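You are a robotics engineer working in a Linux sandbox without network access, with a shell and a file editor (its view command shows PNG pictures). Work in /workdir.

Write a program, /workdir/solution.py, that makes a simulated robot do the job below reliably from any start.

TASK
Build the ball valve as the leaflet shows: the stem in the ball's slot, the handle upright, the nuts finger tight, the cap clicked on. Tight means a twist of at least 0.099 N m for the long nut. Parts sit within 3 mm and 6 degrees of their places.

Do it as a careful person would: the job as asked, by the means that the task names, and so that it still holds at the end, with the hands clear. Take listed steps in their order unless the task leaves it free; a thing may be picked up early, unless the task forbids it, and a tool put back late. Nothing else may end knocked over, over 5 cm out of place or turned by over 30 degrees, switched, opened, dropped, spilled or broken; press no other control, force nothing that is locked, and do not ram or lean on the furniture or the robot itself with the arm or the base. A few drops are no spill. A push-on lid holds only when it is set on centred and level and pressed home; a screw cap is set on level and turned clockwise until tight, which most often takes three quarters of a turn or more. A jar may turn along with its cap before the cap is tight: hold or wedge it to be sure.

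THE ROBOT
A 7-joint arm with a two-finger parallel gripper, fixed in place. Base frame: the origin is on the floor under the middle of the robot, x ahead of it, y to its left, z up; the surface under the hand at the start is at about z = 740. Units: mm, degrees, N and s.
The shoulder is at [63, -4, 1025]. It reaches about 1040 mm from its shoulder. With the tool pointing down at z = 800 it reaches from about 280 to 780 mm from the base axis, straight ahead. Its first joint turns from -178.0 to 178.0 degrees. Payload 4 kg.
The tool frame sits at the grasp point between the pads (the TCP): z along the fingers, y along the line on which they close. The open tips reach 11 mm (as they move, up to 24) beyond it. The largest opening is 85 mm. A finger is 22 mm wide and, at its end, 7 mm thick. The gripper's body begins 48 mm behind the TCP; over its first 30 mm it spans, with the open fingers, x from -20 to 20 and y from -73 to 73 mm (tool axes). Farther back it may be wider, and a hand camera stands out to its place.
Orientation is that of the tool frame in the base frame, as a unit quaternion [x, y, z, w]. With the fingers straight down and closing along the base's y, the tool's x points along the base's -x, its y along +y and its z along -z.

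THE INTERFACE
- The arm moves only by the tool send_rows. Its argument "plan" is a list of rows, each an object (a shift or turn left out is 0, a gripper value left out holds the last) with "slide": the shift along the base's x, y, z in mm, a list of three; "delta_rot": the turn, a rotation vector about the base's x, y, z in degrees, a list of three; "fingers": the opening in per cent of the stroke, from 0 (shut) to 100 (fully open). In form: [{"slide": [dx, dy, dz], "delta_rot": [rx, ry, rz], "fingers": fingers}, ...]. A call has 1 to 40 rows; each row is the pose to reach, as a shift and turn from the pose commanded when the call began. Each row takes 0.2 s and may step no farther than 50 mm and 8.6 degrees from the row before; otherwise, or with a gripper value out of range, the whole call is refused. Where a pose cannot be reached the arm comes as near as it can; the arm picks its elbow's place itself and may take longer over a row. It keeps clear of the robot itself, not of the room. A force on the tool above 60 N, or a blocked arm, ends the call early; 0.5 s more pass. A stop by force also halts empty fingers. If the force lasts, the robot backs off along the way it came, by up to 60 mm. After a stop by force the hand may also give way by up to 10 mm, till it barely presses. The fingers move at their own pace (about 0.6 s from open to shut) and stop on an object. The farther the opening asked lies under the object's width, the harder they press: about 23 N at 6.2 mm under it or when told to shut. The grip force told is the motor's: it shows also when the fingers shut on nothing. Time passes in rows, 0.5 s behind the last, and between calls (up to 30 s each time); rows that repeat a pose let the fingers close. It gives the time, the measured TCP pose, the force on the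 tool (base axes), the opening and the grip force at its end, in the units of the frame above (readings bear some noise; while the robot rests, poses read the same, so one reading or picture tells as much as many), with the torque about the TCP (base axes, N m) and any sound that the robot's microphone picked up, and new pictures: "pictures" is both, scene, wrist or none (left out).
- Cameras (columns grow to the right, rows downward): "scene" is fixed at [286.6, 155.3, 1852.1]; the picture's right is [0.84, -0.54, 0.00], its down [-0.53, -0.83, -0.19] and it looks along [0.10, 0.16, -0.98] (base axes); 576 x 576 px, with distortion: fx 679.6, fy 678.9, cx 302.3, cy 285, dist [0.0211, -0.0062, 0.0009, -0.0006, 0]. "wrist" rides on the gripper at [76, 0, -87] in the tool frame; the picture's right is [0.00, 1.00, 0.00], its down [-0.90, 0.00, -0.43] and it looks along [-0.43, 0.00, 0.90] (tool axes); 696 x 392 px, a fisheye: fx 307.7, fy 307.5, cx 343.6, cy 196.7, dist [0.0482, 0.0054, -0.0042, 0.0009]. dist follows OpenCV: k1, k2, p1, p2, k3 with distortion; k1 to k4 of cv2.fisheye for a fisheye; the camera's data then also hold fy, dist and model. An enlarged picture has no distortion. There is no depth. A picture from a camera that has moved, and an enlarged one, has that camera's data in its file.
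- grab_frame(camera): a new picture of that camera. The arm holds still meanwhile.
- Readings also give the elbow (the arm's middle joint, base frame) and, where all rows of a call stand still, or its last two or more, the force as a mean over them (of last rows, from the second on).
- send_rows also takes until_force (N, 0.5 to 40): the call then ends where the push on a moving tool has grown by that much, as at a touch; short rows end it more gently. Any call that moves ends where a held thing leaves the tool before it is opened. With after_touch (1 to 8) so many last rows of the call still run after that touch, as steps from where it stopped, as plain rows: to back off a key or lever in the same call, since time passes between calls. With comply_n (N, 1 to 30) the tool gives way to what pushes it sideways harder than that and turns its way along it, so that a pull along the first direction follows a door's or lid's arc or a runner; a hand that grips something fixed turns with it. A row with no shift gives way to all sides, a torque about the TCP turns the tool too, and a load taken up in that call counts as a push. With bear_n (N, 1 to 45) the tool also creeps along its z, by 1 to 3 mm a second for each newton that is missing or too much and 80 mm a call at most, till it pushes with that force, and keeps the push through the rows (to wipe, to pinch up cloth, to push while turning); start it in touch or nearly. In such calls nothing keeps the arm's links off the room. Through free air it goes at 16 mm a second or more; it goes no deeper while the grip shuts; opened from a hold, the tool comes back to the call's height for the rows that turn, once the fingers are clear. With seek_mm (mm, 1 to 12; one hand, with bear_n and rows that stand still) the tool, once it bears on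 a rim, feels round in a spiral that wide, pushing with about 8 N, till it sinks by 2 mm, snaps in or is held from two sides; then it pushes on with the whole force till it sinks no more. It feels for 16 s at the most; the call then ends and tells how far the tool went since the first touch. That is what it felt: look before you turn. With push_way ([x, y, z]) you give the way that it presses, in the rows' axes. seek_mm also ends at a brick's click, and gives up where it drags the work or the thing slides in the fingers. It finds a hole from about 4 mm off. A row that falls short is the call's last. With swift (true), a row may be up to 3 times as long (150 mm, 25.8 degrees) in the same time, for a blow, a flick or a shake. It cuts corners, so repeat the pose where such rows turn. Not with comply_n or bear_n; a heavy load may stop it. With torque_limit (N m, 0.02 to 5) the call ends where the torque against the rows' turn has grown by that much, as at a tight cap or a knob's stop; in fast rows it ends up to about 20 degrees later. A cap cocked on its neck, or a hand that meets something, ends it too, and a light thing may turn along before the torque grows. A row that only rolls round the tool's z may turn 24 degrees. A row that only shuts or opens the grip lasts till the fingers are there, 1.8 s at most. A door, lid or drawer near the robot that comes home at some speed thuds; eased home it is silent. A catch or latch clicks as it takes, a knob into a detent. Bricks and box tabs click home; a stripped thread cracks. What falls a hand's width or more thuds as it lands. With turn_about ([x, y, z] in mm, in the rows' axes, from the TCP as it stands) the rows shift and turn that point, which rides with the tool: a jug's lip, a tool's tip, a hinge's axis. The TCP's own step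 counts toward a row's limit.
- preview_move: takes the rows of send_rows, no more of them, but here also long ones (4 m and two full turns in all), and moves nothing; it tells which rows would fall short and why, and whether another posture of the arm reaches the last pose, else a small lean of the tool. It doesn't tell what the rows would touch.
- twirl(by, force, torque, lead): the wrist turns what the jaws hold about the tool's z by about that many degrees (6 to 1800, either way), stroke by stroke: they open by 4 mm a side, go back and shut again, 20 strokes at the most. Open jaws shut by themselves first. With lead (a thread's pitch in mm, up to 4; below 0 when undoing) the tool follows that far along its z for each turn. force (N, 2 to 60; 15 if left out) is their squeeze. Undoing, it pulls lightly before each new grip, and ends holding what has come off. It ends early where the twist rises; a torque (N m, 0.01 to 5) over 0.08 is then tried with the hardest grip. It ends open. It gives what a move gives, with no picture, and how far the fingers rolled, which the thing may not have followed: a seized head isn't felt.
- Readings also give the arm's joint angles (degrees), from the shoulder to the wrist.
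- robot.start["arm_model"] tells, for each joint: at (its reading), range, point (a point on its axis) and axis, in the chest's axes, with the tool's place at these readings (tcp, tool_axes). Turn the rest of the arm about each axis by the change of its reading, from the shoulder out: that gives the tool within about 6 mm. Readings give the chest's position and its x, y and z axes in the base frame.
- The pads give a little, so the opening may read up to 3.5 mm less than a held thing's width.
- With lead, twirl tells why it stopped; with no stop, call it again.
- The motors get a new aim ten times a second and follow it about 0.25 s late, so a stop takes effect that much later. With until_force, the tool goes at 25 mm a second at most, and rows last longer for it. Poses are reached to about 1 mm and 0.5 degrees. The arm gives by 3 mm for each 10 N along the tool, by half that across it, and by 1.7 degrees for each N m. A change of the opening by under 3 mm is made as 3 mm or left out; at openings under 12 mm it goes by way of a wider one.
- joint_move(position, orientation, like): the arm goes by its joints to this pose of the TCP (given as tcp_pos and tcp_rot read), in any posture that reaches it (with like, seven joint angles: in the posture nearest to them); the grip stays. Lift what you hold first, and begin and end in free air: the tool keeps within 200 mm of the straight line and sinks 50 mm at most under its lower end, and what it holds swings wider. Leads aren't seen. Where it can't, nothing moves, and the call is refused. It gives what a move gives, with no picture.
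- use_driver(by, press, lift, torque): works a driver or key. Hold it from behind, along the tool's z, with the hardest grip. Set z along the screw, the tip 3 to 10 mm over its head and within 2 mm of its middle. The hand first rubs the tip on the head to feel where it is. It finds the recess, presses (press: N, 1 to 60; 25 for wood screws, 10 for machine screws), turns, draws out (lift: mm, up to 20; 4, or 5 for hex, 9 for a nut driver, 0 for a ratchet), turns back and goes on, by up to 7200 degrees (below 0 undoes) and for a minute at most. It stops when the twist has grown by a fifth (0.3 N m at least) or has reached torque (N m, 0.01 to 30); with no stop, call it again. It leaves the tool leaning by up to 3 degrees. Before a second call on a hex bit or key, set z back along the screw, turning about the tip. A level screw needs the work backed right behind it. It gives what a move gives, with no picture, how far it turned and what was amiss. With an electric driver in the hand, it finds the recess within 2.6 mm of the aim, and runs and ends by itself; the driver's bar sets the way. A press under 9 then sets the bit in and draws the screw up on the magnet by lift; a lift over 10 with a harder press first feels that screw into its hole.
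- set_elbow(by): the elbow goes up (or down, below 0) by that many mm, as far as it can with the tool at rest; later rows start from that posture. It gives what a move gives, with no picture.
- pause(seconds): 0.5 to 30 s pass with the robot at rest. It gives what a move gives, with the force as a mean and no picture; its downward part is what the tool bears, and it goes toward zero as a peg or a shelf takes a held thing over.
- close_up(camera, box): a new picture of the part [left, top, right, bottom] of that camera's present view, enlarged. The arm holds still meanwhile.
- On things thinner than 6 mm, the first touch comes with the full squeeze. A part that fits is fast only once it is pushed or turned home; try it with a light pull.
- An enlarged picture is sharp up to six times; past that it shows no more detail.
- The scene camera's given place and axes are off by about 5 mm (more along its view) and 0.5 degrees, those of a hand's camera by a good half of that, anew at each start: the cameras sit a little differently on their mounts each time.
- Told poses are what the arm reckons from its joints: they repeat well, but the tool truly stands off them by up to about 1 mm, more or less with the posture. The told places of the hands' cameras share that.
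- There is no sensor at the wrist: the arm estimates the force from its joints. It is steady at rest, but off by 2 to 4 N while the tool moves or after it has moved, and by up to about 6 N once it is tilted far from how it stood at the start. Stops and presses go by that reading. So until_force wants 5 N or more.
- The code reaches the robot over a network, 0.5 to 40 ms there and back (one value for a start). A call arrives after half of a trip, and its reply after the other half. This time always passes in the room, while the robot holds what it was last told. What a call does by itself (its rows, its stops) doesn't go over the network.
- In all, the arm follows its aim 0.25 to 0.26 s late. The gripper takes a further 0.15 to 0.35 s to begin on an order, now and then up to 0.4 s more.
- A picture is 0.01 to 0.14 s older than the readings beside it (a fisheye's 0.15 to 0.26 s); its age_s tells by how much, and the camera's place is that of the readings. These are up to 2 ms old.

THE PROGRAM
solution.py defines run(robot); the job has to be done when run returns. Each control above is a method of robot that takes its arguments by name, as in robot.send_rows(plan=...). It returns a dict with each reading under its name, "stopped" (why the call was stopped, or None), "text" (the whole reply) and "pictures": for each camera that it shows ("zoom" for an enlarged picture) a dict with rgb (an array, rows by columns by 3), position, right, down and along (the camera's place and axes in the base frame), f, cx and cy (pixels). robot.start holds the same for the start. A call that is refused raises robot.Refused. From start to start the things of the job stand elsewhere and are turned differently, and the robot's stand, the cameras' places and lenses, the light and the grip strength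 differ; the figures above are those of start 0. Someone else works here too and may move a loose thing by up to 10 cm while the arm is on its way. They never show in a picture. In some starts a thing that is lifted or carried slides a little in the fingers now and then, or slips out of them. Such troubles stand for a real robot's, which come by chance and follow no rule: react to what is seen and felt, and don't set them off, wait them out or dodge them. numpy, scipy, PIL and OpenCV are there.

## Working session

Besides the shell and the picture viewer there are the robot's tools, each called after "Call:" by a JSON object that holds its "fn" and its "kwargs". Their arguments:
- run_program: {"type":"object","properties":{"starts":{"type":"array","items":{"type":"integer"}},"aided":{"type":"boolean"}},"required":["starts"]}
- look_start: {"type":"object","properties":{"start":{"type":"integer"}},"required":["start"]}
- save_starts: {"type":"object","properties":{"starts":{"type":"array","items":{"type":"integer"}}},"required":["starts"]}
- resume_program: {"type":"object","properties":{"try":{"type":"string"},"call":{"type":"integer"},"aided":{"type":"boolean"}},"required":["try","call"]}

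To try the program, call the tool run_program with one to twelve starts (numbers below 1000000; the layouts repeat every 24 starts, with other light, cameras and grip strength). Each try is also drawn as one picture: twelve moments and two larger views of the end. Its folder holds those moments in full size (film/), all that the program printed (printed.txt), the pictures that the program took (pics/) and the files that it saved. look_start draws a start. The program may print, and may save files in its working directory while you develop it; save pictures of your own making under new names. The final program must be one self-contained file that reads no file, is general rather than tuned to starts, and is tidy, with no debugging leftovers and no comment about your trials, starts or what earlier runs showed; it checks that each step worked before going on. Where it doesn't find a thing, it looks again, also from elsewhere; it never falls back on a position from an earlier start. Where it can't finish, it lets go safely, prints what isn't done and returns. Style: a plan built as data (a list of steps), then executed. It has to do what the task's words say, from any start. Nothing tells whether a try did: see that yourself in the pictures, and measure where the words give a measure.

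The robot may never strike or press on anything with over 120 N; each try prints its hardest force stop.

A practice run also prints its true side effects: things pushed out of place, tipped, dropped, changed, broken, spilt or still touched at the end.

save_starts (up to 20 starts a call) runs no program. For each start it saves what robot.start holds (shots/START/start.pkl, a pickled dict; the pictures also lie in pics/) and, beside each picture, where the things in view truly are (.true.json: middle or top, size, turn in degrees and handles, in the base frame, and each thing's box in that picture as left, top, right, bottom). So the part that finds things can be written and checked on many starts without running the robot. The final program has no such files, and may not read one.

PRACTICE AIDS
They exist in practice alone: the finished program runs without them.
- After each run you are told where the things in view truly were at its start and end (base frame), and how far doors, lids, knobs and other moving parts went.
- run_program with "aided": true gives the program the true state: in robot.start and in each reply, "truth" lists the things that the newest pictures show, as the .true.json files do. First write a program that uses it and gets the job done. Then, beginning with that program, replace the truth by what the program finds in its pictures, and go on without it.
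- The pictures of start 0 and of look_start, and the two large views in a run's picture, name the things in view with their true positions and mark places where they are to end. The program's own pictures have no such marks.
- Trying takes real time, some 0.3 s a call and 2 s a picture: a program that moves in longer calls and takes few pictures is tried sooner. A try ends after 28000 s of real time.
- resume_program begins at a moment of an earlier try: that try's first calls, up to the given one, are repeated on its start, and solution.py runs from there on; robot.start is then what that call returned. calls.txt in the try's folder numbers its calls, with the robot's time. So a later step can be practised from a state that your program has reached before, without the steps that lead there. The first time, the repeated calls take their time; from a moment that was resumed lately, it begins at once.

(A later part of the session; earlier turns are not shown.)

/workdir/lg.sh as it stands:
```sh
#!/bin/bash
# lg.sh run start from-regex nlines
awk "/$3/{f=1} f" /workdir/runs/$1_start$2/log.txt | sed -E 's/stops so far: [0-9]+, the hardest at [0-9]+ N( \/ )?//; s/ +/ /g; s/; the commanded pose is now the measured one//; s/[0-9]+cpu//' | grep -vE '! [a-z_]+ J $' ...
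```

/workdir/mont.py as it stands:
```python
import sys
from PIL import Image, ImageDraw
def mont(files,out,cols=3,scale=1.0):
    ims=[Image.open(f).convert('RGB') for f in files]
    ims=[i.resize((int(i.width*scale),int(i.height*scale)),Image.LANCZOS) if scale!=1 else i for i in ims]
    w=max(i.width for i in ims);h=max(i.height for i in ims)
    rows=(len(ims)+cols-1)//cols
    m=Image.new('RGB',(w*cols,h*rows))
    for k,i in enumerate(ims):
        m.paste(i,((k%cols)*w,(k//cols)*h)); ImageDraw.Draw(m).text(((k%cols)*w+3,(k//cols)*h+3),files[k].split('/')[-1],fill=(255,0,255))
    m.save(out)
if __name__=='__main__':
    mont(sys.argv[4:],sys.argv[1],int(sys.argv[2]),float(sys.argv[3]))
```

```bash
cd /workdir; ls; ls runs 2>/dev/null | tail -40; nproc
```

```text
__pycache__
dev
lg.sh
m.sh
mont.py
pics
runs
shots
solution.py
start0
021_start13
021_start4
022_start1
022_start13
022_start15
022_start4
023_start15
024_start0
024_start1
024_start13
024_start14
024_start15
024_start2
024_start3
024_start4
025_start14
025_start15
025_start4
026_start14
026_start15
026_start2
026_start4
027_start0
027_start13
027_start3
027_start5
027_start7
027_start8
028_start2
028_start4
028_start5
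028_start7
029_start48
029_start51
029_start55
029_start58
029_start61
029_start63
029_start65
029_start66
2
```

```bash
cd /workdir; ./lg.sh 029 58 "== 25 " 80 200; ls runs/029_start58 | grep -v -E '^(s|k)[0-9]' ; ls runs | grep 018
```

```text
[1043 2486s] == 25 gland ring
[1043 2486s] NEG
[1054 2504s] inspect ring None [0.32, 0.29, 0.28] coat [0.77 0. ] [0. 0. 0. 0. 0. 0.] true-est [210.19 -48.88 -45.32] tilt 90 yaw -0 s152
[1057 2508s] spot ring [0.84]  s153
[1060 2511s] measure ring 0.74 [ 208.8 -100.4 17. 0.3 -127.1 -127.2] fits [0.87, 0.87, 0.87, 0.85, 0.87, 0.87, 0.81, 0.76] true-est [1.37 0.39 0.08] tilt 90 yaw -0  s154
[1060 2511s] plan_fit None 
[1060 2511s] plan_fit w22 s7.5 o32 pick yaw -105 tilt 10 roll 68 -> [ 0. -51.1 62.4] yaw 0 tilt 10 roll 175 
[1060 2511s] plan_aside w22 s7.5 o32 pick yaw -180 tilt 30 roll 15 -> [ 50. -150. 11.] yaw -105 tilt 30 roll 56 
[1070 2526s] pick g30.8 0.88 moved [ 0.1 0.6 0. -0. 0. -0. ] op 21.6 carry [-0.49 0. -0.79] s155
[1072 2532s] guarded end off [ 0.5 -0.3 1.7] F [-0.49 -0.22 5.3 ] part [ 50.6 -150.3 11.2]
[1077 2539s] spot ring [0.73]  s156
[1080 2542s] measure ring 0.79 [ 49.8 -151. 11. 62.9 68.4 42.8] fits [0.88, 0.88, 0.87, 0.88, 0.88, 0.88, 0.88, 0.87] true-est [0.55 0.33 0.11] tilt 90 yaw 75  s157
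[1080 2542s] plan_fit w22 s7.5 o32 pick yaw -105 tilt 10 roll 68 -> [ 0. -51.1 62.4] yaw 0 tilt 10 roll 175 
[1090 2554s] pick g34.2 0.9 moved [-0.1 0.2 0. 0. 0. 0. ] op 21.6 carry [ 0.36 0. -1.13] s158
[1093 2560s] line_up firm 0.8 [ 1.2 0. 0. -0. -0. -0. ] slid 0.84 [ 0.4 0.1 1. -0. 0.2 -0. ] onto 0.63 [ 0.5 -1.4 -0. 0. ] op 21.6 s159
[1095 2562s] guarded end off [ 0.7 -0.1 -0.7] F [-0.64 -1.48 -0. ] part [ 1.2 -73.6 61.7]
[1097 2563s] line_up firm 0.83 [-0.3 0.2 0. 0. 0. 0. ] slid 0.84 [-0.6 0.2 0.5 0. 0.5 0. ] onto 0.77 [ 0.5 -1.2 -0. 0.1] op 21.6 s160
[1099 2567s] guarded end off [ 0.1 -0.8 -0.1] F [-1.06 -2.9 0.4 ] part [ 0.6 -51.7 62.3]
[1104 2573s] inspect ring True [0.87] coat [0.75 0.98] [ 0.8 -0.3 0. 0. -0.2 0.5] true-est [ 1.68 0.12 -0.17] tilt 90 yaw -179 s161
[1104 2573s] == 26 handle, upright
[1104 2573s] NEG
[1117 2599s] inspect handle None [0.27, 0.16, 0.18] coat [0.86 0. ] [0. 0. 0. 0. 0. 0.] true-est [261.82 -38.96 -21.04] tilt 90 yaw -0 s162
[1120 2603s] spot handle [0.84, 0.16, 0.1, 0.1, 0.0, 0.0]  s163
[1123 2607s] measure handle 0.53 [ 258.1 -100.5 40.7 0.4 -127. -127.1] fits [0.72, 0.72, 0.59, 0.57] true-est [3.68 1.12 0.41] tilt 90 yaw -0  s164
[1123 2607s] plan_fit w18.4 s3.7 o28.4 pick yaw -180 tilt 0 roll 25 -> [ 0. -60.4 62.1] yaw 0 tilt -0 roll 175 
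[1133 2620s] pick g29.0 0.59 moved [ 2.7 0.2 -0. -0. -0. -0. ] op 18.4 carry [ 0.28 0. -1.57] s165
[1137 2627s] line_up firm 0.63 [ 0.6 0.5 -0. 0. 0. 0. ] slid 0.69 [ 1.3 0.4 -0.8 -0.4 -0. -0. ] onto 0.0 [0. 0. 0. 0.] op 18.4 s166
[1139 2629s] guarded end off [ 0.1 -0. 0.8] F [0.99 0.42 0.5 ] part [ 0. -71.6 62.9]
[1141 2630s] line_up firm 0.63 [-0.3 -0.1 -0. 0. 0. 0. ] slid 0.67 [ 0.2 -0.3 -0.5 -0.3 0.1 -0. ] onto 0.9 [0.8 1.4 0. 0. ] op 18.4 s167
[1143 2633s] guarded end off [ 0.2 -0. 0.5] F [ 0.85 -0.28 -0.1 ] part [ 1. -60.6 62.6]
[1153 2651s] inspect handle False [0.43, 0.49] coat [0.94 0.94] [ 1.7 -2.6 -0. 0. -1.7 -0.1] true-est [ 1.67 -0.47 -0.88] tilt 87 yaw 179 s168
[1155 2655s] guarded STOP off [ 0.2 -2.3 0.8] F [ 1.13 -1.98 -0. ]
[1163 2665s] ! send_rows stopped in row 3: the arm was blocked (hand on something outside) J 
[1164 2666s] push from [ 0.2 -74.8 81.4] [(0.1, 12), (0.4, 24), (0.6, 33), (0.8, 34), (1.0, 35), (1.4, 35), (1.6, 36), (1.4, 4), (1.4, 4)]
[1168 2672s] inspect handle True [0.42] coat [0.83 0.96] [ 0.2 -0.9 -0. 0. -0.4 0.7] true-est [ 0.96 0.23 -0.88] tilt 87 yaw 180 s169
[1168 2672s] == 27 cap, clicked on
[1168 2672s] NEG
[1179 2691s] inspect cap None [0.14, 0.24, 0.24] coat [0.91 0. ] [0. 0. 0. 0. 0. 0.] s170
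[1182 2695s] spot cap [0.64, 0.13]  s171
[1185 2699s] measure cap 0.58 [ 297.2 -108.9 14. 90. 4.2 4.1] fits [0.66, 0.64, 0.49, 0.64, 0.65, 0.65, 0.66, 0.51, 0.64]  s172
[1185 2699s] plan_fit w18.5 s6 o25.5 pick yaw 5 tilt 10 roll -142 -> [ 0. -71.9 61.7] yaw 0 tilt 10 roll 174 
[1197 2720s] pick g30.0 0.73 moved [ 0.3 -0.2 -0. -0. -0. 0. ] op 18.4 carry [-0.29 0. -0.14] s173
[1200 2724s] line_up firm 0.73 [-0.3 0.1 0. -0. 0. -0. ] slid 0.78 [-1.4 0.2 1.4 -0.1 0.1 -0.2] onto 0.72 [ 0.4 -0.4 -0. 0. ] op 18.4 s174
[1202 2727s] guarded end off [ 0.1 -1.8 -0.1] F [-0.22 -4.46 1.9 ] part [ 0.5 -72. 61.6]
[1205 2730s] push from [ 1.1 -81.4 81.3] [(0.3, 10), (0.5, 15), (-0.1, 3)]
[1213 2741s] push from [ 0. -89.8 79.8] [(1.1, 13), (1.3, 22), (1.6, 28), (0.1, 1)]
[1217 2746s] inspect cap True [0.67] coat [0.9 0.62] [ 0.6 -0.3 -0. 0. -0.5 0.3] s175
[1217 2746s] == 28 take the hand away
[1218 2749s] END real 4058 cpu 246
calls.txt
film
film.png
log.txt
pics
printed.txt
solution.py
start.pkl
step00.pkl
step01.pkl
step02.pkl
step03.pkl
step04.pkl
step05.pkl
step06.pkl
step07.pkl
step08.pkl
step09.pkl
step10.pkl
step11.pkl
step12.pkl
step13.pkl
step14.pkl
step15.pkl
step16.pkl
step17.pkl
step18.pkl
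step19.pkl
step20.pkl
step21.pkl
step22.pkl
step23.pkl
step24.pkl
step25.pkl
step26.pkl
step27.pkl
step28.pkl
018_start13
```

```bash
cd /workdir; cat dev/t24.py; cat dev/e13.py; cat runs/018_start13/printed.txt | tail -40 | cut -c1-220
```

```text
from lib import *
import sys
for run in sys.argv[1:]:
    print(run)
    for f in sorted(glob.glob(f'/workdir/runs/{run}/k*.pkl'))[-12:]:
        d=pickle.load(open(f,'rb'));F=d['state']['bench'][0];tr=d['truth'] or []
        ref=[t for t in tr if t['name']=='upper valve end']
        if not ref: continue
        o=np.array(ref[0]['centre'])
        print(os.path.basename(f)[:-4],' '.join(f"{t['name'].split()[-1]}{((t['centre']-o)@F[:3,:3]+[0,0,96.3]).round(1)}t{t['tilt']}" for t in tr if t['name'] in('valve stem','gland ring','wing handle','stem cap','slotted ball') and norm(t['centre']-o)<100))
def run(robot):
    x=X(robot,13);a=x.a;F=x.F;B=F@shift(0,0,62.7);built=[(BODY,shift(z=63)),(END,shift(z=96.3))];Y=F[:3,1]
    a.move([0,0,40]);x.truth('end')
    a.travel(x.H(0,-75,120,0),900,60);B=x.snap('body',BODY,B,(1,1,1,.3,.3,1),60,screens=[(END,F@shift(z=96.5)),x.hand()])
    S=x.snap('stem',STEM,B@shift(0,-44.5)@FRONTWARD,(1,2,1,2,5,2),25,screens=[(BODY,B),x.hand()]);B=placed(F,B[:3,3])
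    # ring
    P=F@shift(208.4,-100,17)@FRONTWARD;c=x.rel(P)
    a.travel(x.H(c[0],c[1]-8,70,0),900,34);P=x.snap('ring',RING,P,(4,4,.3,.1,.1,5),20,screens=[x.hand()])
    y=heading(-P[:3,2])-x.yaw;q=apply(x.iF@P,[0,0,7.5])
    a.go(x.H(q[0],q[1],12+fingertip(22),y));x.say('down');a.grip(0);x.say('grip');G=inv(a.pose)@P
    goal=shift(0,-51.1,0)@FRONTWARD
    a.travel(B@shift(0,-32)@goal@inv(G),900);x.say('front');G2,F2=x.both('ring',RING,G,(2,2,2,3,3,3),built,45)
    st=a.move(Y*36,step=1.5,until_force=8);x.say('in',st);print((inv(B)@a.pose@G)[:3,3])
    for i in range(3): a.move(Y*2);x.say('push')
    a.move(Y*-6);a.grip(32);a.move([0,0,40]);x.snap('left',RING,B@goal,(.3,2,.3,1,1,1),25,screens=[(BODY,B),x.hand()]);x.truth('ring')
    # handle
    P=F@shift(260.4,-100,40.7)@FRONTWARD;c=x.rel(P)
    a.travel(x.H(c[0],c[1]-8,135,0),900,32);P=x.snap('handle',HANDLE,P,(4,4,.3,2,2,5),42,screens=[x.hand()])
    y=heading(-P[:3,2])-x.yaw;q=apply(x.iF@P,[0,0,3])
    a.go(x.H(q[0],q[1],34+fingertip(18),y));x.say('down');a.grip(0);x.say('grip');G=inv(a.pose)@P
    goal=shift(0,-60.4,0)@FRONTWARD
    a.travel(B@shift(0,-22)@goal@inv(G),910);x.say('front');G2,F2=x.both('handle',HANDLE,G,(2,2,2,3,3,3),built,55)
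    st=a.move(Y*26,step=1.5,until_force=8);x.say('in',st);print((inv(B)@a.pose@G)[:3,3])
    for i in range(3): a.move(Y*2);x.say('push')
    a.move(Y*-6);a.grip(30);a.move([0,0,50]);x.snap('left',HANDLE,B@goal,(.3,2,.3,2,4,2),45,screens=[(BODY,B),x.hand()]);x.truth('handle')
    # cap
    P=shift(406,-257,754)@turn(z=-100)@FRONTWARD;c=x.rel(P)
    a.travel(x.H(c[0],c[1]-8,70,0),900,30);P=x.snap('cap',CAP,P,(4,4,.3,.1,.1,5),20,screens=[x.hand()])
    y=heading(-P[:3,2])-x.yaw;q=apply(x.iF@P,[0,0,5])
    a.go(x.H(q[0],q[1],8+fingertip(18),y));x.say('down');a.grip(0);x.say('grip');G=inv(a.pose)@P
    goal=shift(0,-72,0)@FRONTWARD
    a.travel(B@shift(0,-14)@goal@inv(G),900);x.say('front');G2,F2=x.both('cap',CAP,G,(2,2,2,3,3,3),built,35)
    st=a.move(Y*18,step=1.5,until_force=8);x.say('in',st);print((inv(B)@a.pose@G)[:3,3])
    for i in range(4): a.move(Y*2);x.say('push');print(tail(a.state))
    a.move(Y*-8);a.grip(28);a.move(Y*-25);x.snap('left',CAP,B@goal,(.3,2,.3,1,5,1),25,screens=[x.hand()]);x.truth('cap')
    a.go(x.H(0,-99,56+fingertip(0),0),0);st=a.move(Y*12,step=1,until_force=5);x.say('touch',st)
    for i in range(7): a.move(Y*3);x.say('push');print(tail(a.state))
    a.move(Y*-35);x.truth('')
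heard: snap
push | tcp [  0.03 -74.8   79.9 ] lag [-0.12 -6.28 -0.71] F [  0.62 -11.2    4.7 ] op 18.5 37.6  

push | tcp [ -0.07 -74.7   80.  ] lag [-0.22 -8.18 -0.61] F [  1.22 -12.7    3.3 ] op 18.5 38.0  

push | tcp [ -0.07 -74.5   79.9 ] lag [-0.22 -9.98 -0.71] F [  0.93 -16.4    5.9 ] op 18.5 38.2  

left [  0.05 -71.69  62.77  90.    -0.     0.  ] 0.0
  true stem cap [ -0.68 -71.3   61.  ] [18.0, 16.0, 15.0] 0.09999999999999432 93
touch | tcp [ -0.14 -89.7   80.3 ] lag [0. 0. 0.] F [1.1 0.  0.1] op 0.0 28.0 stopped in row 12: the force on the tool changed by as much  
push | tcp [ -0.24 -89.4   80.2 ] lag [-0.1 -2.7 -0.1] F [ 0.81 -5.2   1.3 ] op 0.0 28.1  

push | tcp [ -0.45 -88.7   80.  ] lag [-0.3 -5.  -0.3] F [ 0.92 -8.9   2.3 ] op 0.0 28.5  

push | tcp [ -0.35 -88.4   80.  ] lag [-0.2 -7.7 -0.3] F [  0.62 -13.5    3.6 ] op 0.0 28.2  

push | tcp [ -0.45 -88.2   80.  ] lag [ -0.3 -10.5  -0.3] F [  0.93 -18.6    5.4 ] op 0.0 28.1  

push | tcp [ -0.65 -88.2   80.1 ] lag [ -0.5 -13.5  -0.2] F [  1.44 -22.2    6.9 ] op 0.0 27.9  

push | tcp [ -0.65 -88.    80.1 ] lag [ -0.5 -16.3  -0.2] F [  1.95 -27.4    9.  ] op 0.0 28.1  

push | tcp [ -0.35 -87.2   80.2 ] lag [ -0.2 -18.5  -0.1] F [  0.95 -31.4   10.2 ] op 0.0 28.2  

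  true body seal [-0.8 -0.3 40. ] [58.0, 58.0, 3.0] 0.09999999999999432 0
  true centre body [-0.79 -4.3  64.  ] [74.0, 83.0, 46.0] 0.09999999999999432 0
  true upper valve end [-0.8  0.7 98. ] [80.0, 80.0, 29.0] 90.10000000000002 3
  true stud washer [174.12  45.     7.  ] [17.0, 17.0, 2.0] -5.900000000000006 0
  true stud washer [28.15 28.75 97.  ] [17.0, 17.0, 2.0] -44.900000000000006 3
  true stud washer [228.16  25.1    7.  ] [17.0, 17.0, 2.0] 9.099999999999994 0
  true stud washer [292.13  38.21   7.  ] [17.0, 17.0, 2.0] -16.900000000000006 0
  true valve stem [ -0.72 -44.3   62.  ] [12.0, 12.0, 56.0] 1.0999999999999943 92
  true gland ring [208.37 -99.94  17.  ] [22.0, 22.0, 10.0] 0.09999999999999432 90
  true wing handle [ -0.7 -59.3  61. ] [18.0, 69.0, 8.0] 1.0999999999999943 92
  true long nut [ 28.15  28.75 111.  ] [13.0, 15.0, 24.0] -141.89999999999998 0
  true long nut [443.37 -95.53   6.  ] [13.0, 15.0, 24.0] 60.099999999999994 90
  true long nut [421.09  65.44   6.  ] [13.0, 15.0, 24.0] -170.89999999999998 90
  true long nut [ 82.33 -72.16   6.  ] [13.0, 15.0, 24.0] -124.89999999999998 90
  true stem cap [ -0.68 -71.3   61.  ] [18.0, 16.0, 15.0] 1.0999999999999943 92
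  true ball valve leaflet [-19.3  283.67 133.  ] [420.0, 193.0, 265.0] 10.099999999999994 0
```

```bash
cd /workdir/dev; python3 t24.py 029_start58 029_start61 | cut -c1-200; cd ..; python3 mont.py /tmp/a.png 2 1 runs/029_start58/s174.jpg runs/029_start58/s175.jpg; ./lg.sh 029 61 "== 27 " 30 200
```

```text
029_start58
k160_line_up ball[-0.   1.4 63.3]t0 stem[  0.6 -45.9  62.3]t90 ring[  0.6 -72.8  62.2]t90
k161_inspect ball[-0.   1.4 63.3]t0 stem[  0.6 -43.1  62.3]t90 ring[  0.6 -51.6  62.3]t90
k162_inspect ball[-0.   1.4 63.3]t0 stem[  0.6 -43.1  62.3]t90 ring[  0.6 -51.6  62.3]t90
k164_measure ball[-0.   1.4 63.3]t0 stem[  0.6 -43.1  62.3]t90 ring[  0.6 -51.6  62.3]t90
k166_line_up ball[-0.   1.4 63.3]t0 stem[  0.6 -43.1  62.3]t90 ring[  0.6 -51.6  62.3]t90 handle[ -0.1 -83.4  61.2]t90
k167_line_up ball[-0.   1.4 63.3]t0 stem[  0.6 -43.1  62.3]t90 ring[  0.6 -51.6  62.3]t90 handle[ -0.1 -72.1  63.2]t91
k168_inspect ball[-0.   1.4 63.3]t0 stem[ -0.1 -43.8  62.3]t93 ring[  0.6 -51.6  62.3]t87 handle[  0.6 -61.5  61.2]t87
k169_inspect ball[-0.   1.4 63.3]t0 stem[ -0.1 -43.8  62.3]t93 ring[ -0.1 -50.9  62.3]t90 handle[ -0.1 -60.8  61.2]t87
k170_inspect ball[-0.   1.4 63.3]t0 stem[ -0.1 -43.8  62.3]t93 ring[ -0.1 -50.9  62.3]t90 handle[ -0.1 -60.8  61.2]t87
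k172_measure ball[-0.   1.4 63.3]t0 stem[ -0.1 -43.8  62.3]t93 ring[ -0.1 -50.9  62.3]t90 handle[ -0.1 -60.8  61.2]t87
k174_line_up ball[-0.   1.4 63.3]t0 stem[ -0.1 -43.8  62.3]t93 ring[ -0.1 -50.9  62.3]t90 handle[ -0.1 -60.8  61.2]t87
k175_inspect ball[-0.   1.4 63.3]t0 stem[ -0.1 -43.8  62.3]t93 ring[ -0.1 -50.9  62.3]t89 handle[ -0.1 -60.8  61.2]t88
029_start61
k155_line_up ball[ 0.   0.  63.3]t0 stem[  1.1 -46.   62.3]t90 ring[  1.2 -88.   61.3]t90
k156_line_up ball[ 0.   0.  63.3]t0 stem[  1.1 -46.   62.3]t90 ring[  1.2 -72.   62.3]t90
k157_inspect ball[ 0.   0.  63.3]t0 stem[  1.1 -44.   62.3]t90 ring[  1.1 -52.   62.3]t90
k158_inspect ball[ 0.   0.  63.3]t0 stem[  1.1 -44.   62.3]t90 ring[  1.1 -52.   62.3]t90
k160_measure ball[ 0.   0.  63.3]t0 stem[  1.1 -44.   62.3]t90 ring[  1.1 -52.   62.3]t90
k162_line_up ball[ 0.   0.  63.3]t0 stem[  1.1 -44.   62.3]t90 ring[  1.1 -52.   62.3]t90 handle[  0.2 -84.   62.3]t90
k163_line_up ball[ 0.   0.  63.3]t0 stem[  1.1 -44.   62.3]t90 ring[  1.1 -52.   62.3]t90 handle[ -0.8 -72.   62.3]t90
k164_inspect ball[ 0.   0.  63.3]t0 stem[  1.1 -44.   62.3]t93 ring[  1.1 -52.   62.3]t87 handle[  0.1 -61.   61.3]t87
k165_inspect ball[ 0.   0.  63.3]t0 stem[  1.1 -44.   62.3]t93 ring[  1.1 -52.   62.3]t87 handle[  0.1 -61.   61.3]t87
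k167_measure ball[ 0.   0.  63.3]t0 stem[  1.1 -44.   62.3]t93 ring[  1.1 -52.   62.3]t87 handle[  0.1 -61.   61.3]t87
k169_line_up ball[ 0.   0.  63.3]t0 stem[  1.1 -44.   62.3]t93 ring[  1.1 -52.   62.3]t87 handle[  0.1 -61.   61.3]t87
k170_inspect ball[ 0.   1.  63.3]t0 stem[  1.1 -44.   62.3]t93 ring[  1.1 -52.   62.3]t88 handle[  0.1 -61.   61.3]t88
[1125 2612s] == 27 cap, clicked on
[1125 2612s] NEG
[1137 2632s] inspect cap None [0.14, 0.25, 0.25] coat [0.9 0. ] [ 0. 0. 0. -0. 0. -0.] s165
[1140 2637s] spot cap [0.63]  s166
[1143 2640s] measure cap 0.62 [ 307.3 -108.2 14. 89.8 -8. -7.9] fits [0.69, 0.69, 0.49, 0.69, 0.66, 0.7, 0.64, 0.54, 0.7]  s167
[1143 2640s] plan_fit w18.5 s6 o28.5 pick yaw -10 tilt 10 roll -149 -> [ 0. -71.9 61.7] yaw -0 tilt 10 roll 171 
[1155 2663s] pick g27.2 0.72 moved [ 0. 0.3 0. -0. 0. 0. ] op 18.4 carry [ 0.67 0. -0.25] s168
[1158 2667s] line_up firm 0.62 [ 1.1 -1.5 0. -0. -0. -0. ] slid 0.74 [ 0.2 -1.8 1.2 0.1 0.2 0.2] onto 0.59 [ 0.8 -0.2 0. 0. ] op 18.4 s169
[1160 2670s] guarded end off [ 0.5 -0.8 -0.6] F [-1.3 -1.3 2. ] part [ 1.2 -71.2 61.1]
[1163 2673s] push from [ 0.2 -79.9 81.7] [(0.7, 10), (0.8, 13), (0.4, 3)]
[1172 2684s] push from [ 0.8 -90. 79.3] [(0.9, 12), (1.3, 20), (1.7, 26), (1.8, 30), (0.7, 2)]
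[1176 2689s] inspect cap True [0.6] coat [0.9 0.54] [ 1.2 -0.5 -0. 0. 0.2 0.5] s170
[1176 2689s] == 28 take the hand away
[1177 2692s] END real 4095 cpu 203
```

View /tmp/a.png

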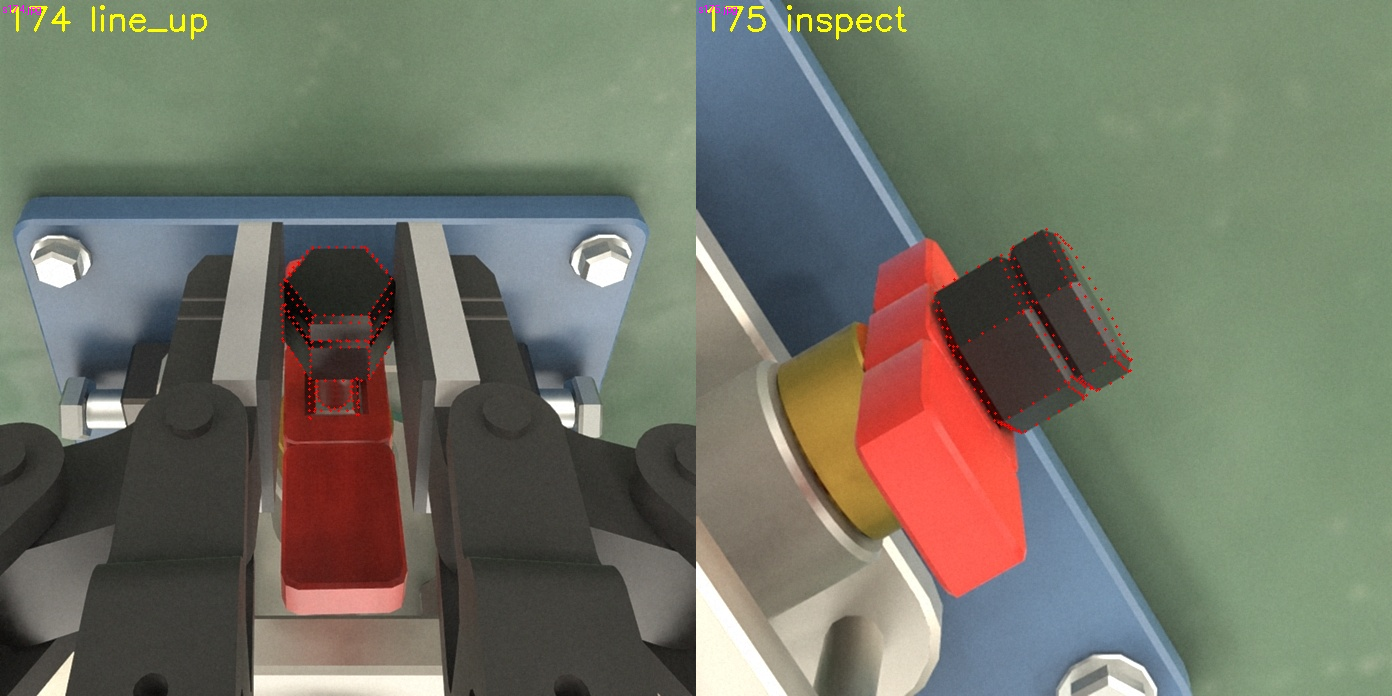

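```bash
cd /workdir; grep -h -o "heard: [a-zA-Z ,;]*" runs/02[4-9]*/log.txt runs/01*/printed.txt | sort | uniq -c | sort -rn | head; grep -n "heard" runs/029_start58/log.txt runs/029_start61/log.txt runs/027_start*/log.txt | cut -c1-150 | head -30; head -30 runs/018_start13/printed.txt | cut -c1-170
```

```text
      2 heard: thud 
      1 heard: snap
  true upper valve end [-0.8  0.7 98. ] [80.0, 80.0, 29.0] 90.10000000000002 3
body [ 0.05  0.31 62.77 -0.04  0.03  0.06] 0.64
stem [  0.4  -43.6   63.04  89.97   1.83  -1.71] 0.81
ring [208.5  -99.83  16.99  89.99  -0.07  -0.07] 0.91
down | tcp [ 209.58 -103.73   50.4 ] lag [ 1.1   3.59 14.15] F [-3.9  -2.01 31.  ] op 34.1 2.3  
grip | tcp [ 209.58 -103.13   51.4 ] lag [ 1.09  4.19 15.15] F [-2.9   1.09 34.8 ] op 0.0 28.0  
   STOP stopped in row 3: the held thing left the tool; the commanded pose is now the measured one
front | tcp [ 208.09 -107.54  140.8 ] lag [-0.  0.  0.] F [ 1.5  0.3 -1.8] op 0.0 28.6  
ring held moved [-1.86  3.08 -1.14] [-0.07 -3.71 -2.58] 0.24 fixture [ 0.  0.  0.  0.  0. -0.] 0.0
in | tcp [207.72 -71.14 140.6 ] lag [-0.36  0.4  -0.2 ] F [ 0.7  1.2 -0.4] op 0.0 28.8  
[206.44 -68.69  43.38]
push | tcp [208.42 -69.44 140.6 ] lag [ 0.33  0.1  -0.2 ] F [ 0.2  0.8 -0.6] op 0.0 29.1  
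push | tcp [207.72 -67.14 140.5 ] lag [-0.37  0.4  -0.3 ] F [ 0.6  0.6 -0.6] op 0.0 28.9  
push | tcp [208.31 -65.24 140.8 ] lag [0.23 0.3  0.  ] F [ 0.4  0.2 -0.9] op 0.0 28.8  
left [  0.03 -49.33  62.81  89.97  -0.14  -0.14] 0.11
  true gland ring [208.37 -99.94  17.  ] [22.0, 22.0, 10.0] 0.09999999999999432 90
handle [260.47 -98.28  40.74  92.93  -0.02   0.07] 0.51
down | tcp [ 260.08 -101.05   58.2 ] lag [-0.4   0.23 -0.2 ] F [ 0.2  0.5 -0.8] op 32.0 0.0  
grip | tcp [ 260.38 -101.25   58.3 ] lag [-0.1   0.03 -0.1 ] F [ 1.7  0.5 -0.8] op 18.5 38.3  
front | tcp [  0.05 -84.1   80.4 ] lag [ 0.05  0.04 -0.04] F [ 0.9  0.7 -1.8] op 18.5 38.3  
handle held moved [ 1.59  0.59 -0.29] [ 0.31  2.92 -0.12] 0.72 fixture [ 0.91  0.68 -0.16  0.    0.01 -0.04] 0.39
in | tcp [  0.1 -58.5  80.2] lag [ 0.11 -0.36 -0.24] F [ 0.3 -2.4 -1.6] op 18.5 38.2  
[  0.11 -56.76  -0.25]
push | tcp [ -0.2 -58.3  80.2] lag [-0.2  -2.16 -0.24] F [ 0.51 -4.9  -0.9 ] op 18.5 37.7  
push | tcp [ -0.2 -58.1  80.2] lag [-0.2  -3.96 -0.24] F [ 0.51 -8.2   0.  ] op 18.5 38.0  
push | tcp [ -0.5 -58.   80.1] lag [-0.5  -5.86 -0.34] F [  0.92 -11.5    1.7 ] op 18.5 37.5  
left [ -0.55 -60.59  62.7   91.46  -1.02   0.36] 0.56
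  true wing handle [ -0.7 -59.3  61. ] [18.0, 69.0, 8.0] 0.09999999999999432 93
cap [ 306.08 -108.64   13.98   89.74   -7.91   -7.91] 0.82
down | tcp [ 305.6  -113.37   31.8 ] lag [ 0.4  0.2 -0.6] F [1.  0.5 0.3] op 30.4 0.0  
```

```bash
cd /workdir; cat runs/029_start58/printed.txt | cut -c1-200 | head; tail -5 runs/029_start58/calls.txt | cut -c1-200; ls pics | head; ls start0/pics; ls runs/029_start58/film
```

```text
washer 2: the fingers did not get hold of the washer
washer 2: the fingers did not get hold of the washer
washer 3: the fingers did not get hold of the washer
washer 4: the fingers did not get hold of the washer
washer 4: the fingers did not get hold of the washer
The valve is built.
1214 2741.6 s send_rows
1215 2744.6 s send_rows
1216 2745.7 s pause
1217 2745.7 s close_up
1218 2748.6 s send_rows
000_scene.json
000_scene.png
000_wrist.json
000_wrist.png
00_0s.png
01_49s.png
02_129s.png
03_233s.png
04_365s.png
05_567s.png
06_829s.png
07_1021s.png
08_1261s.png
09_1755s.png
10_2230s.png
11_2749s.png
```

```bash
cd /workdir; sed -n 30,44p runs/018_start13/printed.txt | cut -c1-170; ls shots | head -30; ls dev | tr '\n' ' '; cat dev/ed.py; sed -n 1,40p dev/lib.py
```

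```text
down | tcp [ 305.6  -113.37   31.8 ] lag [ 0.4  0.2 -0.6] F [1.  0.5 0.3] op 30.4 0.0  
grip | tcp [ 305.5  -113.37   31.7 ] lag [ 0.3  0.2 -0.7] F [0.9 0.5 0.4] op 18.5 38.3  
front | tcp [ -0.24 -90.7   80.9 ] lag [-0.39 -0.18  0.29] F [-0.   1.  -0.9] op 18.5 37.3  
cap held moved [-0.78 -0.13  0.08] [ 0.14 -0.03  0.5 ] 0.89 fixture [ 1.21  0.22 -0.    0.01  0.   -0.05] 0.67
in | tcp [  0.03 -76.1   79.4 ] lag [-0.11 -3.58 -1.21] F [ 0.81 -5.4   0.9 ] op 18.5 38.3  
[ -0.4  -71.79  -1.12]
push | tcp [  0.23 -75.    79.8 ] lag [ 0.09 -4.48 -0.81] F [ 1.31 -8.4   2.5 ] op 18.5 37.9  
heard: snap
push | tcp [  0.03 -74.8   79.9 ] lag [-0.12 -6.28 -0.71] F [  0.62 -11.2    4.7 ] op 18.5 37.6  

push | tcp [ -0.07 -74.7   80.  ] lag [-0.22 -8.18 -0.61] F [  1.22 -12.7    3.3 ] op 18.5 38.0  

push | tcp [ -0.07 -74.5   79.9 ] lag [-0.22 -9.98 -0.71] F [  0.93 -16.4    5.9 ] op 18.5 38.2  

left [  0.05 -71.69  62.77  90.    -0.     0.  ] 0.0
0
1
10
11
12
13
14
15
16
17
18
19
2
20
21
22
23
3
4
5
6
7
8
9
ba.py base.py data dbg.py dump.py e1.py e10.py e11.py e12.py e13.py e14.py e15.py e16.py e17.py e18.py e2.py e3.py e4.py e5.py e6.py e7.py e8.py e9.py ed.py geo0.pkl geo13.pkl geo14.pkl geo4.pkl lib.py m0.pkl m13.pkl m14.pkl m4.pkl mk.sh mkx.sh mo13.pkl mo4.pkl src stations.pkl t1.py t10.py t11.py t12.py t13.py t14.py t15.py t16.py t17.py t18.py t2.py t20.py t21.py t22.py t23.py t24.py t3.py t4.py t5.py t6.py t7.py t8.py t9.py tri.py truth.pkl x.py def P(f): return '/workdir/dev/src/'+f+('' if f.endswith('.py') else '.py') if not f.startswith('/') else f
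def sub(f,a,b):
    s=open(P(f)).read();assert s.count(a)==1,(f,a,s.count(a));open(P(f),'w').write(s.replace(a,b))
def cut(f,a,b,new):
    s=open(P(f)).read();i=s.index(a);j=s.index(b,i+1) if b else len(s);open(P(f),'w').write(s[:i]+new+s[j:])
import glob,pickle,os
_src=''.join(open(f).read() for f in sorted(glob.glob('/workdir/dev/src/*.py')))
exec(compile(_src,'/tmp/_all.py','exec'));open('/tmp/_all.py','w').write(_src)
np.set_printoptions(precision=2,suppress=True,linewidth=200)
from PIL import Image
def draw(view,items,screens=(),up=1):
    im=np.clip(view.rgb,0,255).astype(np.uint8).copy()
    if up!=1: im=cv2.resize(im,None,fx=up,fy=up,interpolation=cv2.INTER_CUBIC)
    for m,T in items:
        P,uv,n,w=view.trace(m,T,screens)
        for (u,v),ww in zip((uv+.5)*up-.5,w): cv2.circle(im,(int(u*16),int(v*16)),14,(255,0,0) if ww>.55 else (255,0,255),-1,cv2.LINE_AA,4)
    return im
def grid(ims,out='/tmp/a.png',cols=3,s=1):
    ims=[cv2.resize(i,None,fx=s,fy=s,interpolation=cv2.INTER_AREA) if s!=1 else i for i in ims]
    h=max(i.shape[0] for i in ims);w=max(i.shape[1] for i in ims);rows=(len(ims)+cols-1)//cols
    m=np.zeros((h*rows,w*cols,3),np.uint8)
    for k,i in enumerate(ims): m[k//cols*h:k//cols*h+i.shape[0],k%cols*w:k%cols*w+i.shape[1]]=i
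    Image.fromarray(m).save(out)
def T6(x): return shift(*x[:3])@turn(*x[3:])
def load(n):
    D=pickle.load(open(f'/workdir/dev/data/g{n}.pkl','rb'));U=[]
    for t in D['truth']:
        if not any(u['name']==t['name'] and norm(np.subtract(u['centre'],t['centre']))<4 for u in U): U.append(t)
    D['truth']=U;return D
class _R: pass
def unpack(f):
    """a k*.pkl -> dict with job, views"""
    d=pickle.load(open(f,'rb'));S=d['state'];r=_R();r.start=pickle.load(open(os.path.dirname(f)+'/start.pkl','rb'));j=Job(r);j.arm.mount=S['mount']
    F,L,lo,bu=S['bench'];b=j.bench=Bench(F);b.leaflet=L;b.loose=[Thing(KINDS[k],T) for k,T in lo];b.built=[Thing(KINDS[k],T) for k,T in bu]
    if S['held']: j.held=Thing(KINDS[S['held'][0]],S['held'][1])
    d['views']=[View(dict(p,rgb=cv2.imdecode(p['rgb'],1)),S['mount'],[(gripper(int(np.clip(round(o),0,85))),T)]) for p,T,o in d['views']];d['job']=j
    return d
```

```bash
cd /workdir; for s in 63 48 51 55 65 66; do echo "--- $s"; grep -n -B2 -E "left the tool|slid in|slipped" runs/029_start$s/log.txt | grep -v "^--" | sed -E 's/stops so far: [0-9]+, the hardest at [0-9]+ N( \/ )?//; s/ +/ /g; s/; the commanded pose is now the measured one//' | cut -c1-170 | head -16; done
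```

```text
--- 63
20-[56 116s] plan_fit w7 s1.35 o17 pick yaw -85 tilt 0 roll 76 -> [ 0. 0. 39.2] yaw -90 tilt -0 roll 86 0cpu
21-[66 128s] pick g24.8 0.79 moved [-0.1 0.1 -0. 0. 0. -0. ] op 6.8 carry [-0.24 0. -1.04] s003
22:[67 130s] ! send_rows stopped in row 5: the held thing left the tool J 
23:[67 130s] SETBACK the seal slipped out of the fingers
32-[92 162s] guarded end off [2. 0.4 1.3] F [-2.27 0.85 1.4 ] part [ 2. 0.3 41.6]
33-[96 170s] guarded STOP off [-0.1 -0.3 6.9] F [-1.13 -0. 0.8 ]
34:[102 178s] ! send_rows stopped in row 4: the held thing left the tool J 
36-[105 186s] guarded STOP off [-0.3 0.2 2.9] F [-1.91 0.35 0.5 ]
37-[110 192s] push from [-0.3 0.2 61.3] [(0.4, 8), (0.9, 16), (1.2, 25), (1.3, 28), (0.1, 2)]
38:[111 193s] ! send_rows stopped in row 2: the held thing left the tool J 
98-[302 500s] measure stem 0.74 [ 157.2 -104.8 12. 90. -0.1 0. ] fits [0.8, 0.8, 0.4, 0.78, 0.65, 0.72, 0.62, 0.78, 0.77] true-est [ 1.25 -0.25 -0.27] tilt 90 yaw 0 1cpu 
99-[302 500s] plan_fit w12 s2.5 o22 pick yaw -0 tilt 0 roll -166 -> [ 0. -45.2 62.8] yaw 0 tilt 0 roll 175 0cpu
100:[310 517s] ! send_rows stopped in row 1: the held thing left the tool J 
165-[390 630s] plan_aside w7 s1.35 o17 pick yaw -57 tilt 10 roll 100 -> [ 25. -150. 7.5] yaw 105 tilt 10 roll -70 8cpu
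166-[400 649s] pick g8.1 0.83 moved [ 0.2 -0.2 0. 0. -0. 0. ] op 5.7 carry [-1.02 0. -3.39] s064
167:[401 651s] ! send_rows stopped in row 4: the held thing left the tool J 
--- 48
25-[75 138s] guarded end off [0.5 1. 0.4] F [-1.91 1.62 2.2 ] part [ 0.7 0.9 45.1]
26-[79 147s] guarded STOP off [0.1 0.5 8. ] F [-1.63 -0.64 3.5 ]
27:[84 154s] ! send_rows stopped in row 4: the held thing left the tool J 
118-[401 625s] line_up firm 0.61 [-0.2 -0.4 -0. -0. -0. 0. ] slid 0.67 [-0. -0.6 -0.5 -0.2 -0.1 0.2] onto 0.57 [-0.3 -0.3 0. 0. ] op 36.9 s060
119-[403 630s] guarded STOP off [-0.3 -0.4 6.9] F [ 1.13 -0.42 -0.1 ] part [ -0.4 -0.8 100.7]
120:[411 643s] ! send_rows stopped in row 4: the held thing left the tool J 
206-[674 1104s] plan_fit w17.4 s5 o27.4 pick yaw -175 tilt 0 roll 16 -> [ 29. -29. 97.7] yaw -100 tilt 0 roll 79 3cpu
207-[674 1104s] plan_aside w17.4 s1.1 o27.4 pick yaw -94 tilt 0 roll 98 -> [160. 65. 15.] yaw -75 tilt 0 roll 116 9cpu
208:[681 1128s] ! send_rows stopped in row 3: the held thing left the tool J 
254-[812 1373s] plan_fit w13 s-2 o23 pick yaw 105 tilt 0 roll -87 -> [-29. 29. 110.7] yaw 90 tilt -0 roll -97 0cpu
255-[822 1386s] pick g34.9 0.7 moved [ 0.2 0. 0. -0. 0. -0. ] op 12.9 carry [-0.71 0. -0.69] s122
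256:[823 1388s] ! send_rows stopped in row 7: the held thing left the tool J 
257:[823 1388s] SETBACK the nut slipped out of the fingers
334-[1020 2121s] plan_aside w15 s5.5 o25 pick yaw -106 tilt 40 roll 52 -> [ -50. -150. 12.] yaw 75 tilt -50 roll -140 1cpu
335-[1032 2141s] pick g42.4 0.74 moved [ 0.4 -0.1 -0. -0. -0. 0. ] op 14.7 carry [-0.21 0. -0.4 ] s154
336:[1033 2143s] ! send_rows stopped in row 8: the held thing left the tool J 
--- 51
40-[116 214s] guarded end off [-0.5 0.2 0. ] F [-2.12 -0.56 1.6 ] part [-0.6 0.2 44.3]
41-[120 223s] guarded STOP off [ 0.1 -0.2 7.3] F [-2.9 0.08 1.3 ]
42:[126 231s] ! send_rows stopped in row 4: the held thing left the tool J 
44-[130 240s] guarded STOP off [ 0.6 -0.1 3.5] F [-1.77 0.78 2.9 ]
45-[136 247s] push from [ 0.6 -0.1 61.8] [(0.8, 10), (1.2, 17), (1.5, 25), (1.5, 26), (1.7, 29), (0.6, 4)]
46:[137 248s] ! send_rows stopped in row 2: the held thing left the tool J 
179-[586 955s] plan_fit w17.4 s5 o27.4 pick yaw -175 tilt 0 roll 11 -> [-29. -29. 97.7] yaw -80 tilt 0 roll 84 2cpu
180-[586 955s] plan_aside w17.4 s1.1 o27.4 pick yaw -94 tilt 0 roll 94 -> [210. 55. 15.] yaw -75 tilt 0 roll 110 4cpu
181:[593 973s] ! send_rows stopped in row 3: the held thing left the tool J 
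238-[759 1247s] plan_fit w13 s-2 o23 pick yaw 75 tilt 0 roll -127 -> [-29. 29. 110.7] yaw 90 tilt -0 roll -105 0cpu
239-[769 1258s] pick g24.8 0.73 moved [-0.1 0. -0. 0. 0. 0. ] op 12.8 carry [-0.29 0. -1.23] s117
240:[770 1261s] ! send_rows stopped in row 7: the held thing left the tool J 
241:[770 1261s] SETBACK the nut slipped out of the fingers
--- 55
25-[75 139s] guarded end off [-0.5 -0.1 0. ] F [-0.64 0.5 1.6 ] part [-0.3 -0.3 45.2]
26-[79 148s] guarded STOP off [-0.6 -0.1 6.2] F [ 1.2 -0.64 0.5 ]
27:[84 154s] ! send_rows stopped in row 4: the held thing left the tool J 
28-[84 154s] push from [-0.6 -0.1 64.5] [(1.6, 7), (4.2, 15), (4.5, 25), (4.6, 28), (3.8, 4)]
29-[91 166s] push from [ 0.1 0.6 60.6] [(0.4, 14), (0.5, 24), (0.7, 28), (-0.2, 3)]
30:[92 166s] ! send_rows stopped in row 2: the held thing left the tool J 
93-[304 497s] pick g36.4 0.87 moved [ 0.2 -0.2 0. 0. -0. -0. ] op 42.0 carry [ 1.01 0. -0.5 ] s046
94-[307 500s] line_up firm 0.11 [ 1. -0.1 0. -0. -0. -0. ] slid 0.23 [ 6.4 -0.4 -3.4 0.2 2.2 0. ] onto 0.65 [-0.1 -0. 0. -0. ] op 41.2 s047
95:[308 501s] SETBACK the seat has slid in the fingers
--- 65
25-[76 144s] guarded end off [ 0. -0.6 0.5] F [-0.2 3.1 -0.3] part [ 0.1 -0.8 45.2]
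26-[80 152s] guarded STOP off [ 0.1 -0.4 7.9] F [0.2 1.8 0.5]
27:[87 162s] ! send_rows stopped in row 4: the held thing left the tool J 
28-[87 162s] push from [ 0.1 -0.4 66.3] [(1.0, 7), (4.2, 11), (5.5, 19), (5.6, 25), (5.7, 26), (6.0, 29), (5.8, -2)]
29:[96 178s] ! send_rows stopped in row 4: the held thing left the tool J 
152-[496 793s] guarded end off [-0. 0.3 1.8] F [ 1. 4.8 -1.4] part [-0. 0.1 95.6]
153-[500 802s] guarded STOP off [-0.1 -0.1 2.8] F [0.5 1.1 0.6]
154:[503 807s] ! send_rows stopped in row 3: the held thing left the tool J 
155-[504 807s] push from [ -0.1 -0.1 117.3] [(0.2, 8), (0.9, 17), (0.1, 0), (0.1, 0)]
156-[508 816s] guarded STOP off [-1. 0.2 2.6] F [1.6 2.5 0.4]
157:[512 822s] ! send_rows stopped in row 2: the held thing left the tool J 
182-[588 948s] plan_fit w17.4 s5 o27.4 pick yaw -180 tilt 0 roll 5 -> [29. 29. 97.7] yaw -80 tilt 0 roll 94 2cpu
183-[588 948s] plan_aside w17.4 s1.1 o27.4 pick yaw -170 tilt 0 roll 15 -> [160. 55. 15.] yaw -90 tilt 0 roll 95 5cpu
184:[595 972s] ! send_rows stopped in row 3: the held thing left the tool J 
205-[660 1073s] plan_fit w17.4 s5 o27.4 pick yaw -179 tilt 0 roll 15 -> [-29. -29. 97.7] yaw -80 tilt 0 roll 87 2cpu
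206-[670 1089s] pick g6.1 0.79 moved [-0.3 -0.6 0. -0. -0. -0. ] op 16.3 carry [0.81 0. 0.51] s102
--- 66
19-[56 120s] measure seal 0.79 [-176.4 60. 15.3 -0. -0.1 135. ] fits [0.83, 0.83, 0.83, 0.8] true-est [ 0.91 0.73 -0.5 ] tilt 0 yaw -0 0cpu s002
20-[56 120s] plan_fit w7 s1.35 o17 pick yaw -65 tilt 0 roll 96 -> [ 0. -0. 39.2] yaw -90 tilt -0 roll 84 0cpu
21:[64 130s] ! send_rows stopped in row 1: the held thing left the tool J 
26-[75 143s] guarded end off [0.2 0.5 0.3] F [-0.21 -1.91 2.2 ] part [-0.1 0.7 44.4]
27-[79 151s] guarded STOP off [0. 0.2 6. ] F [ 0.7 -1.42 1.8 ]
28:[85 158s] ! send_rows stopped in row 4: the held thing left the tool J 
29-[85 158s] push from [ 0. 0.2 64.3] [(0.5, 7), (3.1, 13), (3.5, 21), (3.6, 25), (3.6, 28), (2.8, 2)]
30:[93 171s] ! send_rows stopped in row 4: the held thing left the tool J 
39-[117 201s] pick g42.5 0.93 moved [-0. -0.1 -0. -0. 0. 0. ] op 41.7 carry [-0.08 0. -0.96] s010
40-[120 204s] line_up firm 0.23 [-1. 0. -0. 0. -0. 0.] slid 0.59 [ -5.5 1.2 0.3 -0. -31.3 -0.1] onto 0.67 [-0. -0.1 0. -0. ] op 41.3 s011
41:[121 206s] SETBACK the seat has slid in the fingers
160-[501 801s] guarded STOP off [0.3 0.9 7.2] F [-2.19 -2.47 -0.81] part [ 0.4 0.7 101.1]
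161-[505 810s] guarded STOP off [-0.4 -0.5 8.1] F [-1.13 -2.27 1.8 ]
162:[511 817s] ! send_rows stopped in row 4: the held thing left the tool J 
189-[598 977s] plan_fit w17.4 s5 o27.4 pick yaw -175 tilt 0 roll 14 -> [29. 29. 97.7] yaw -80 tilt -0 roll 97 2cpu
190-[598 977s] plan_aside w17.4 s1.1 o27.4 pick yaw -119 tilt 0 roll 81 -> [160. 55. 15.] yaw -105 tilt 0 roll 84 4cpu
```

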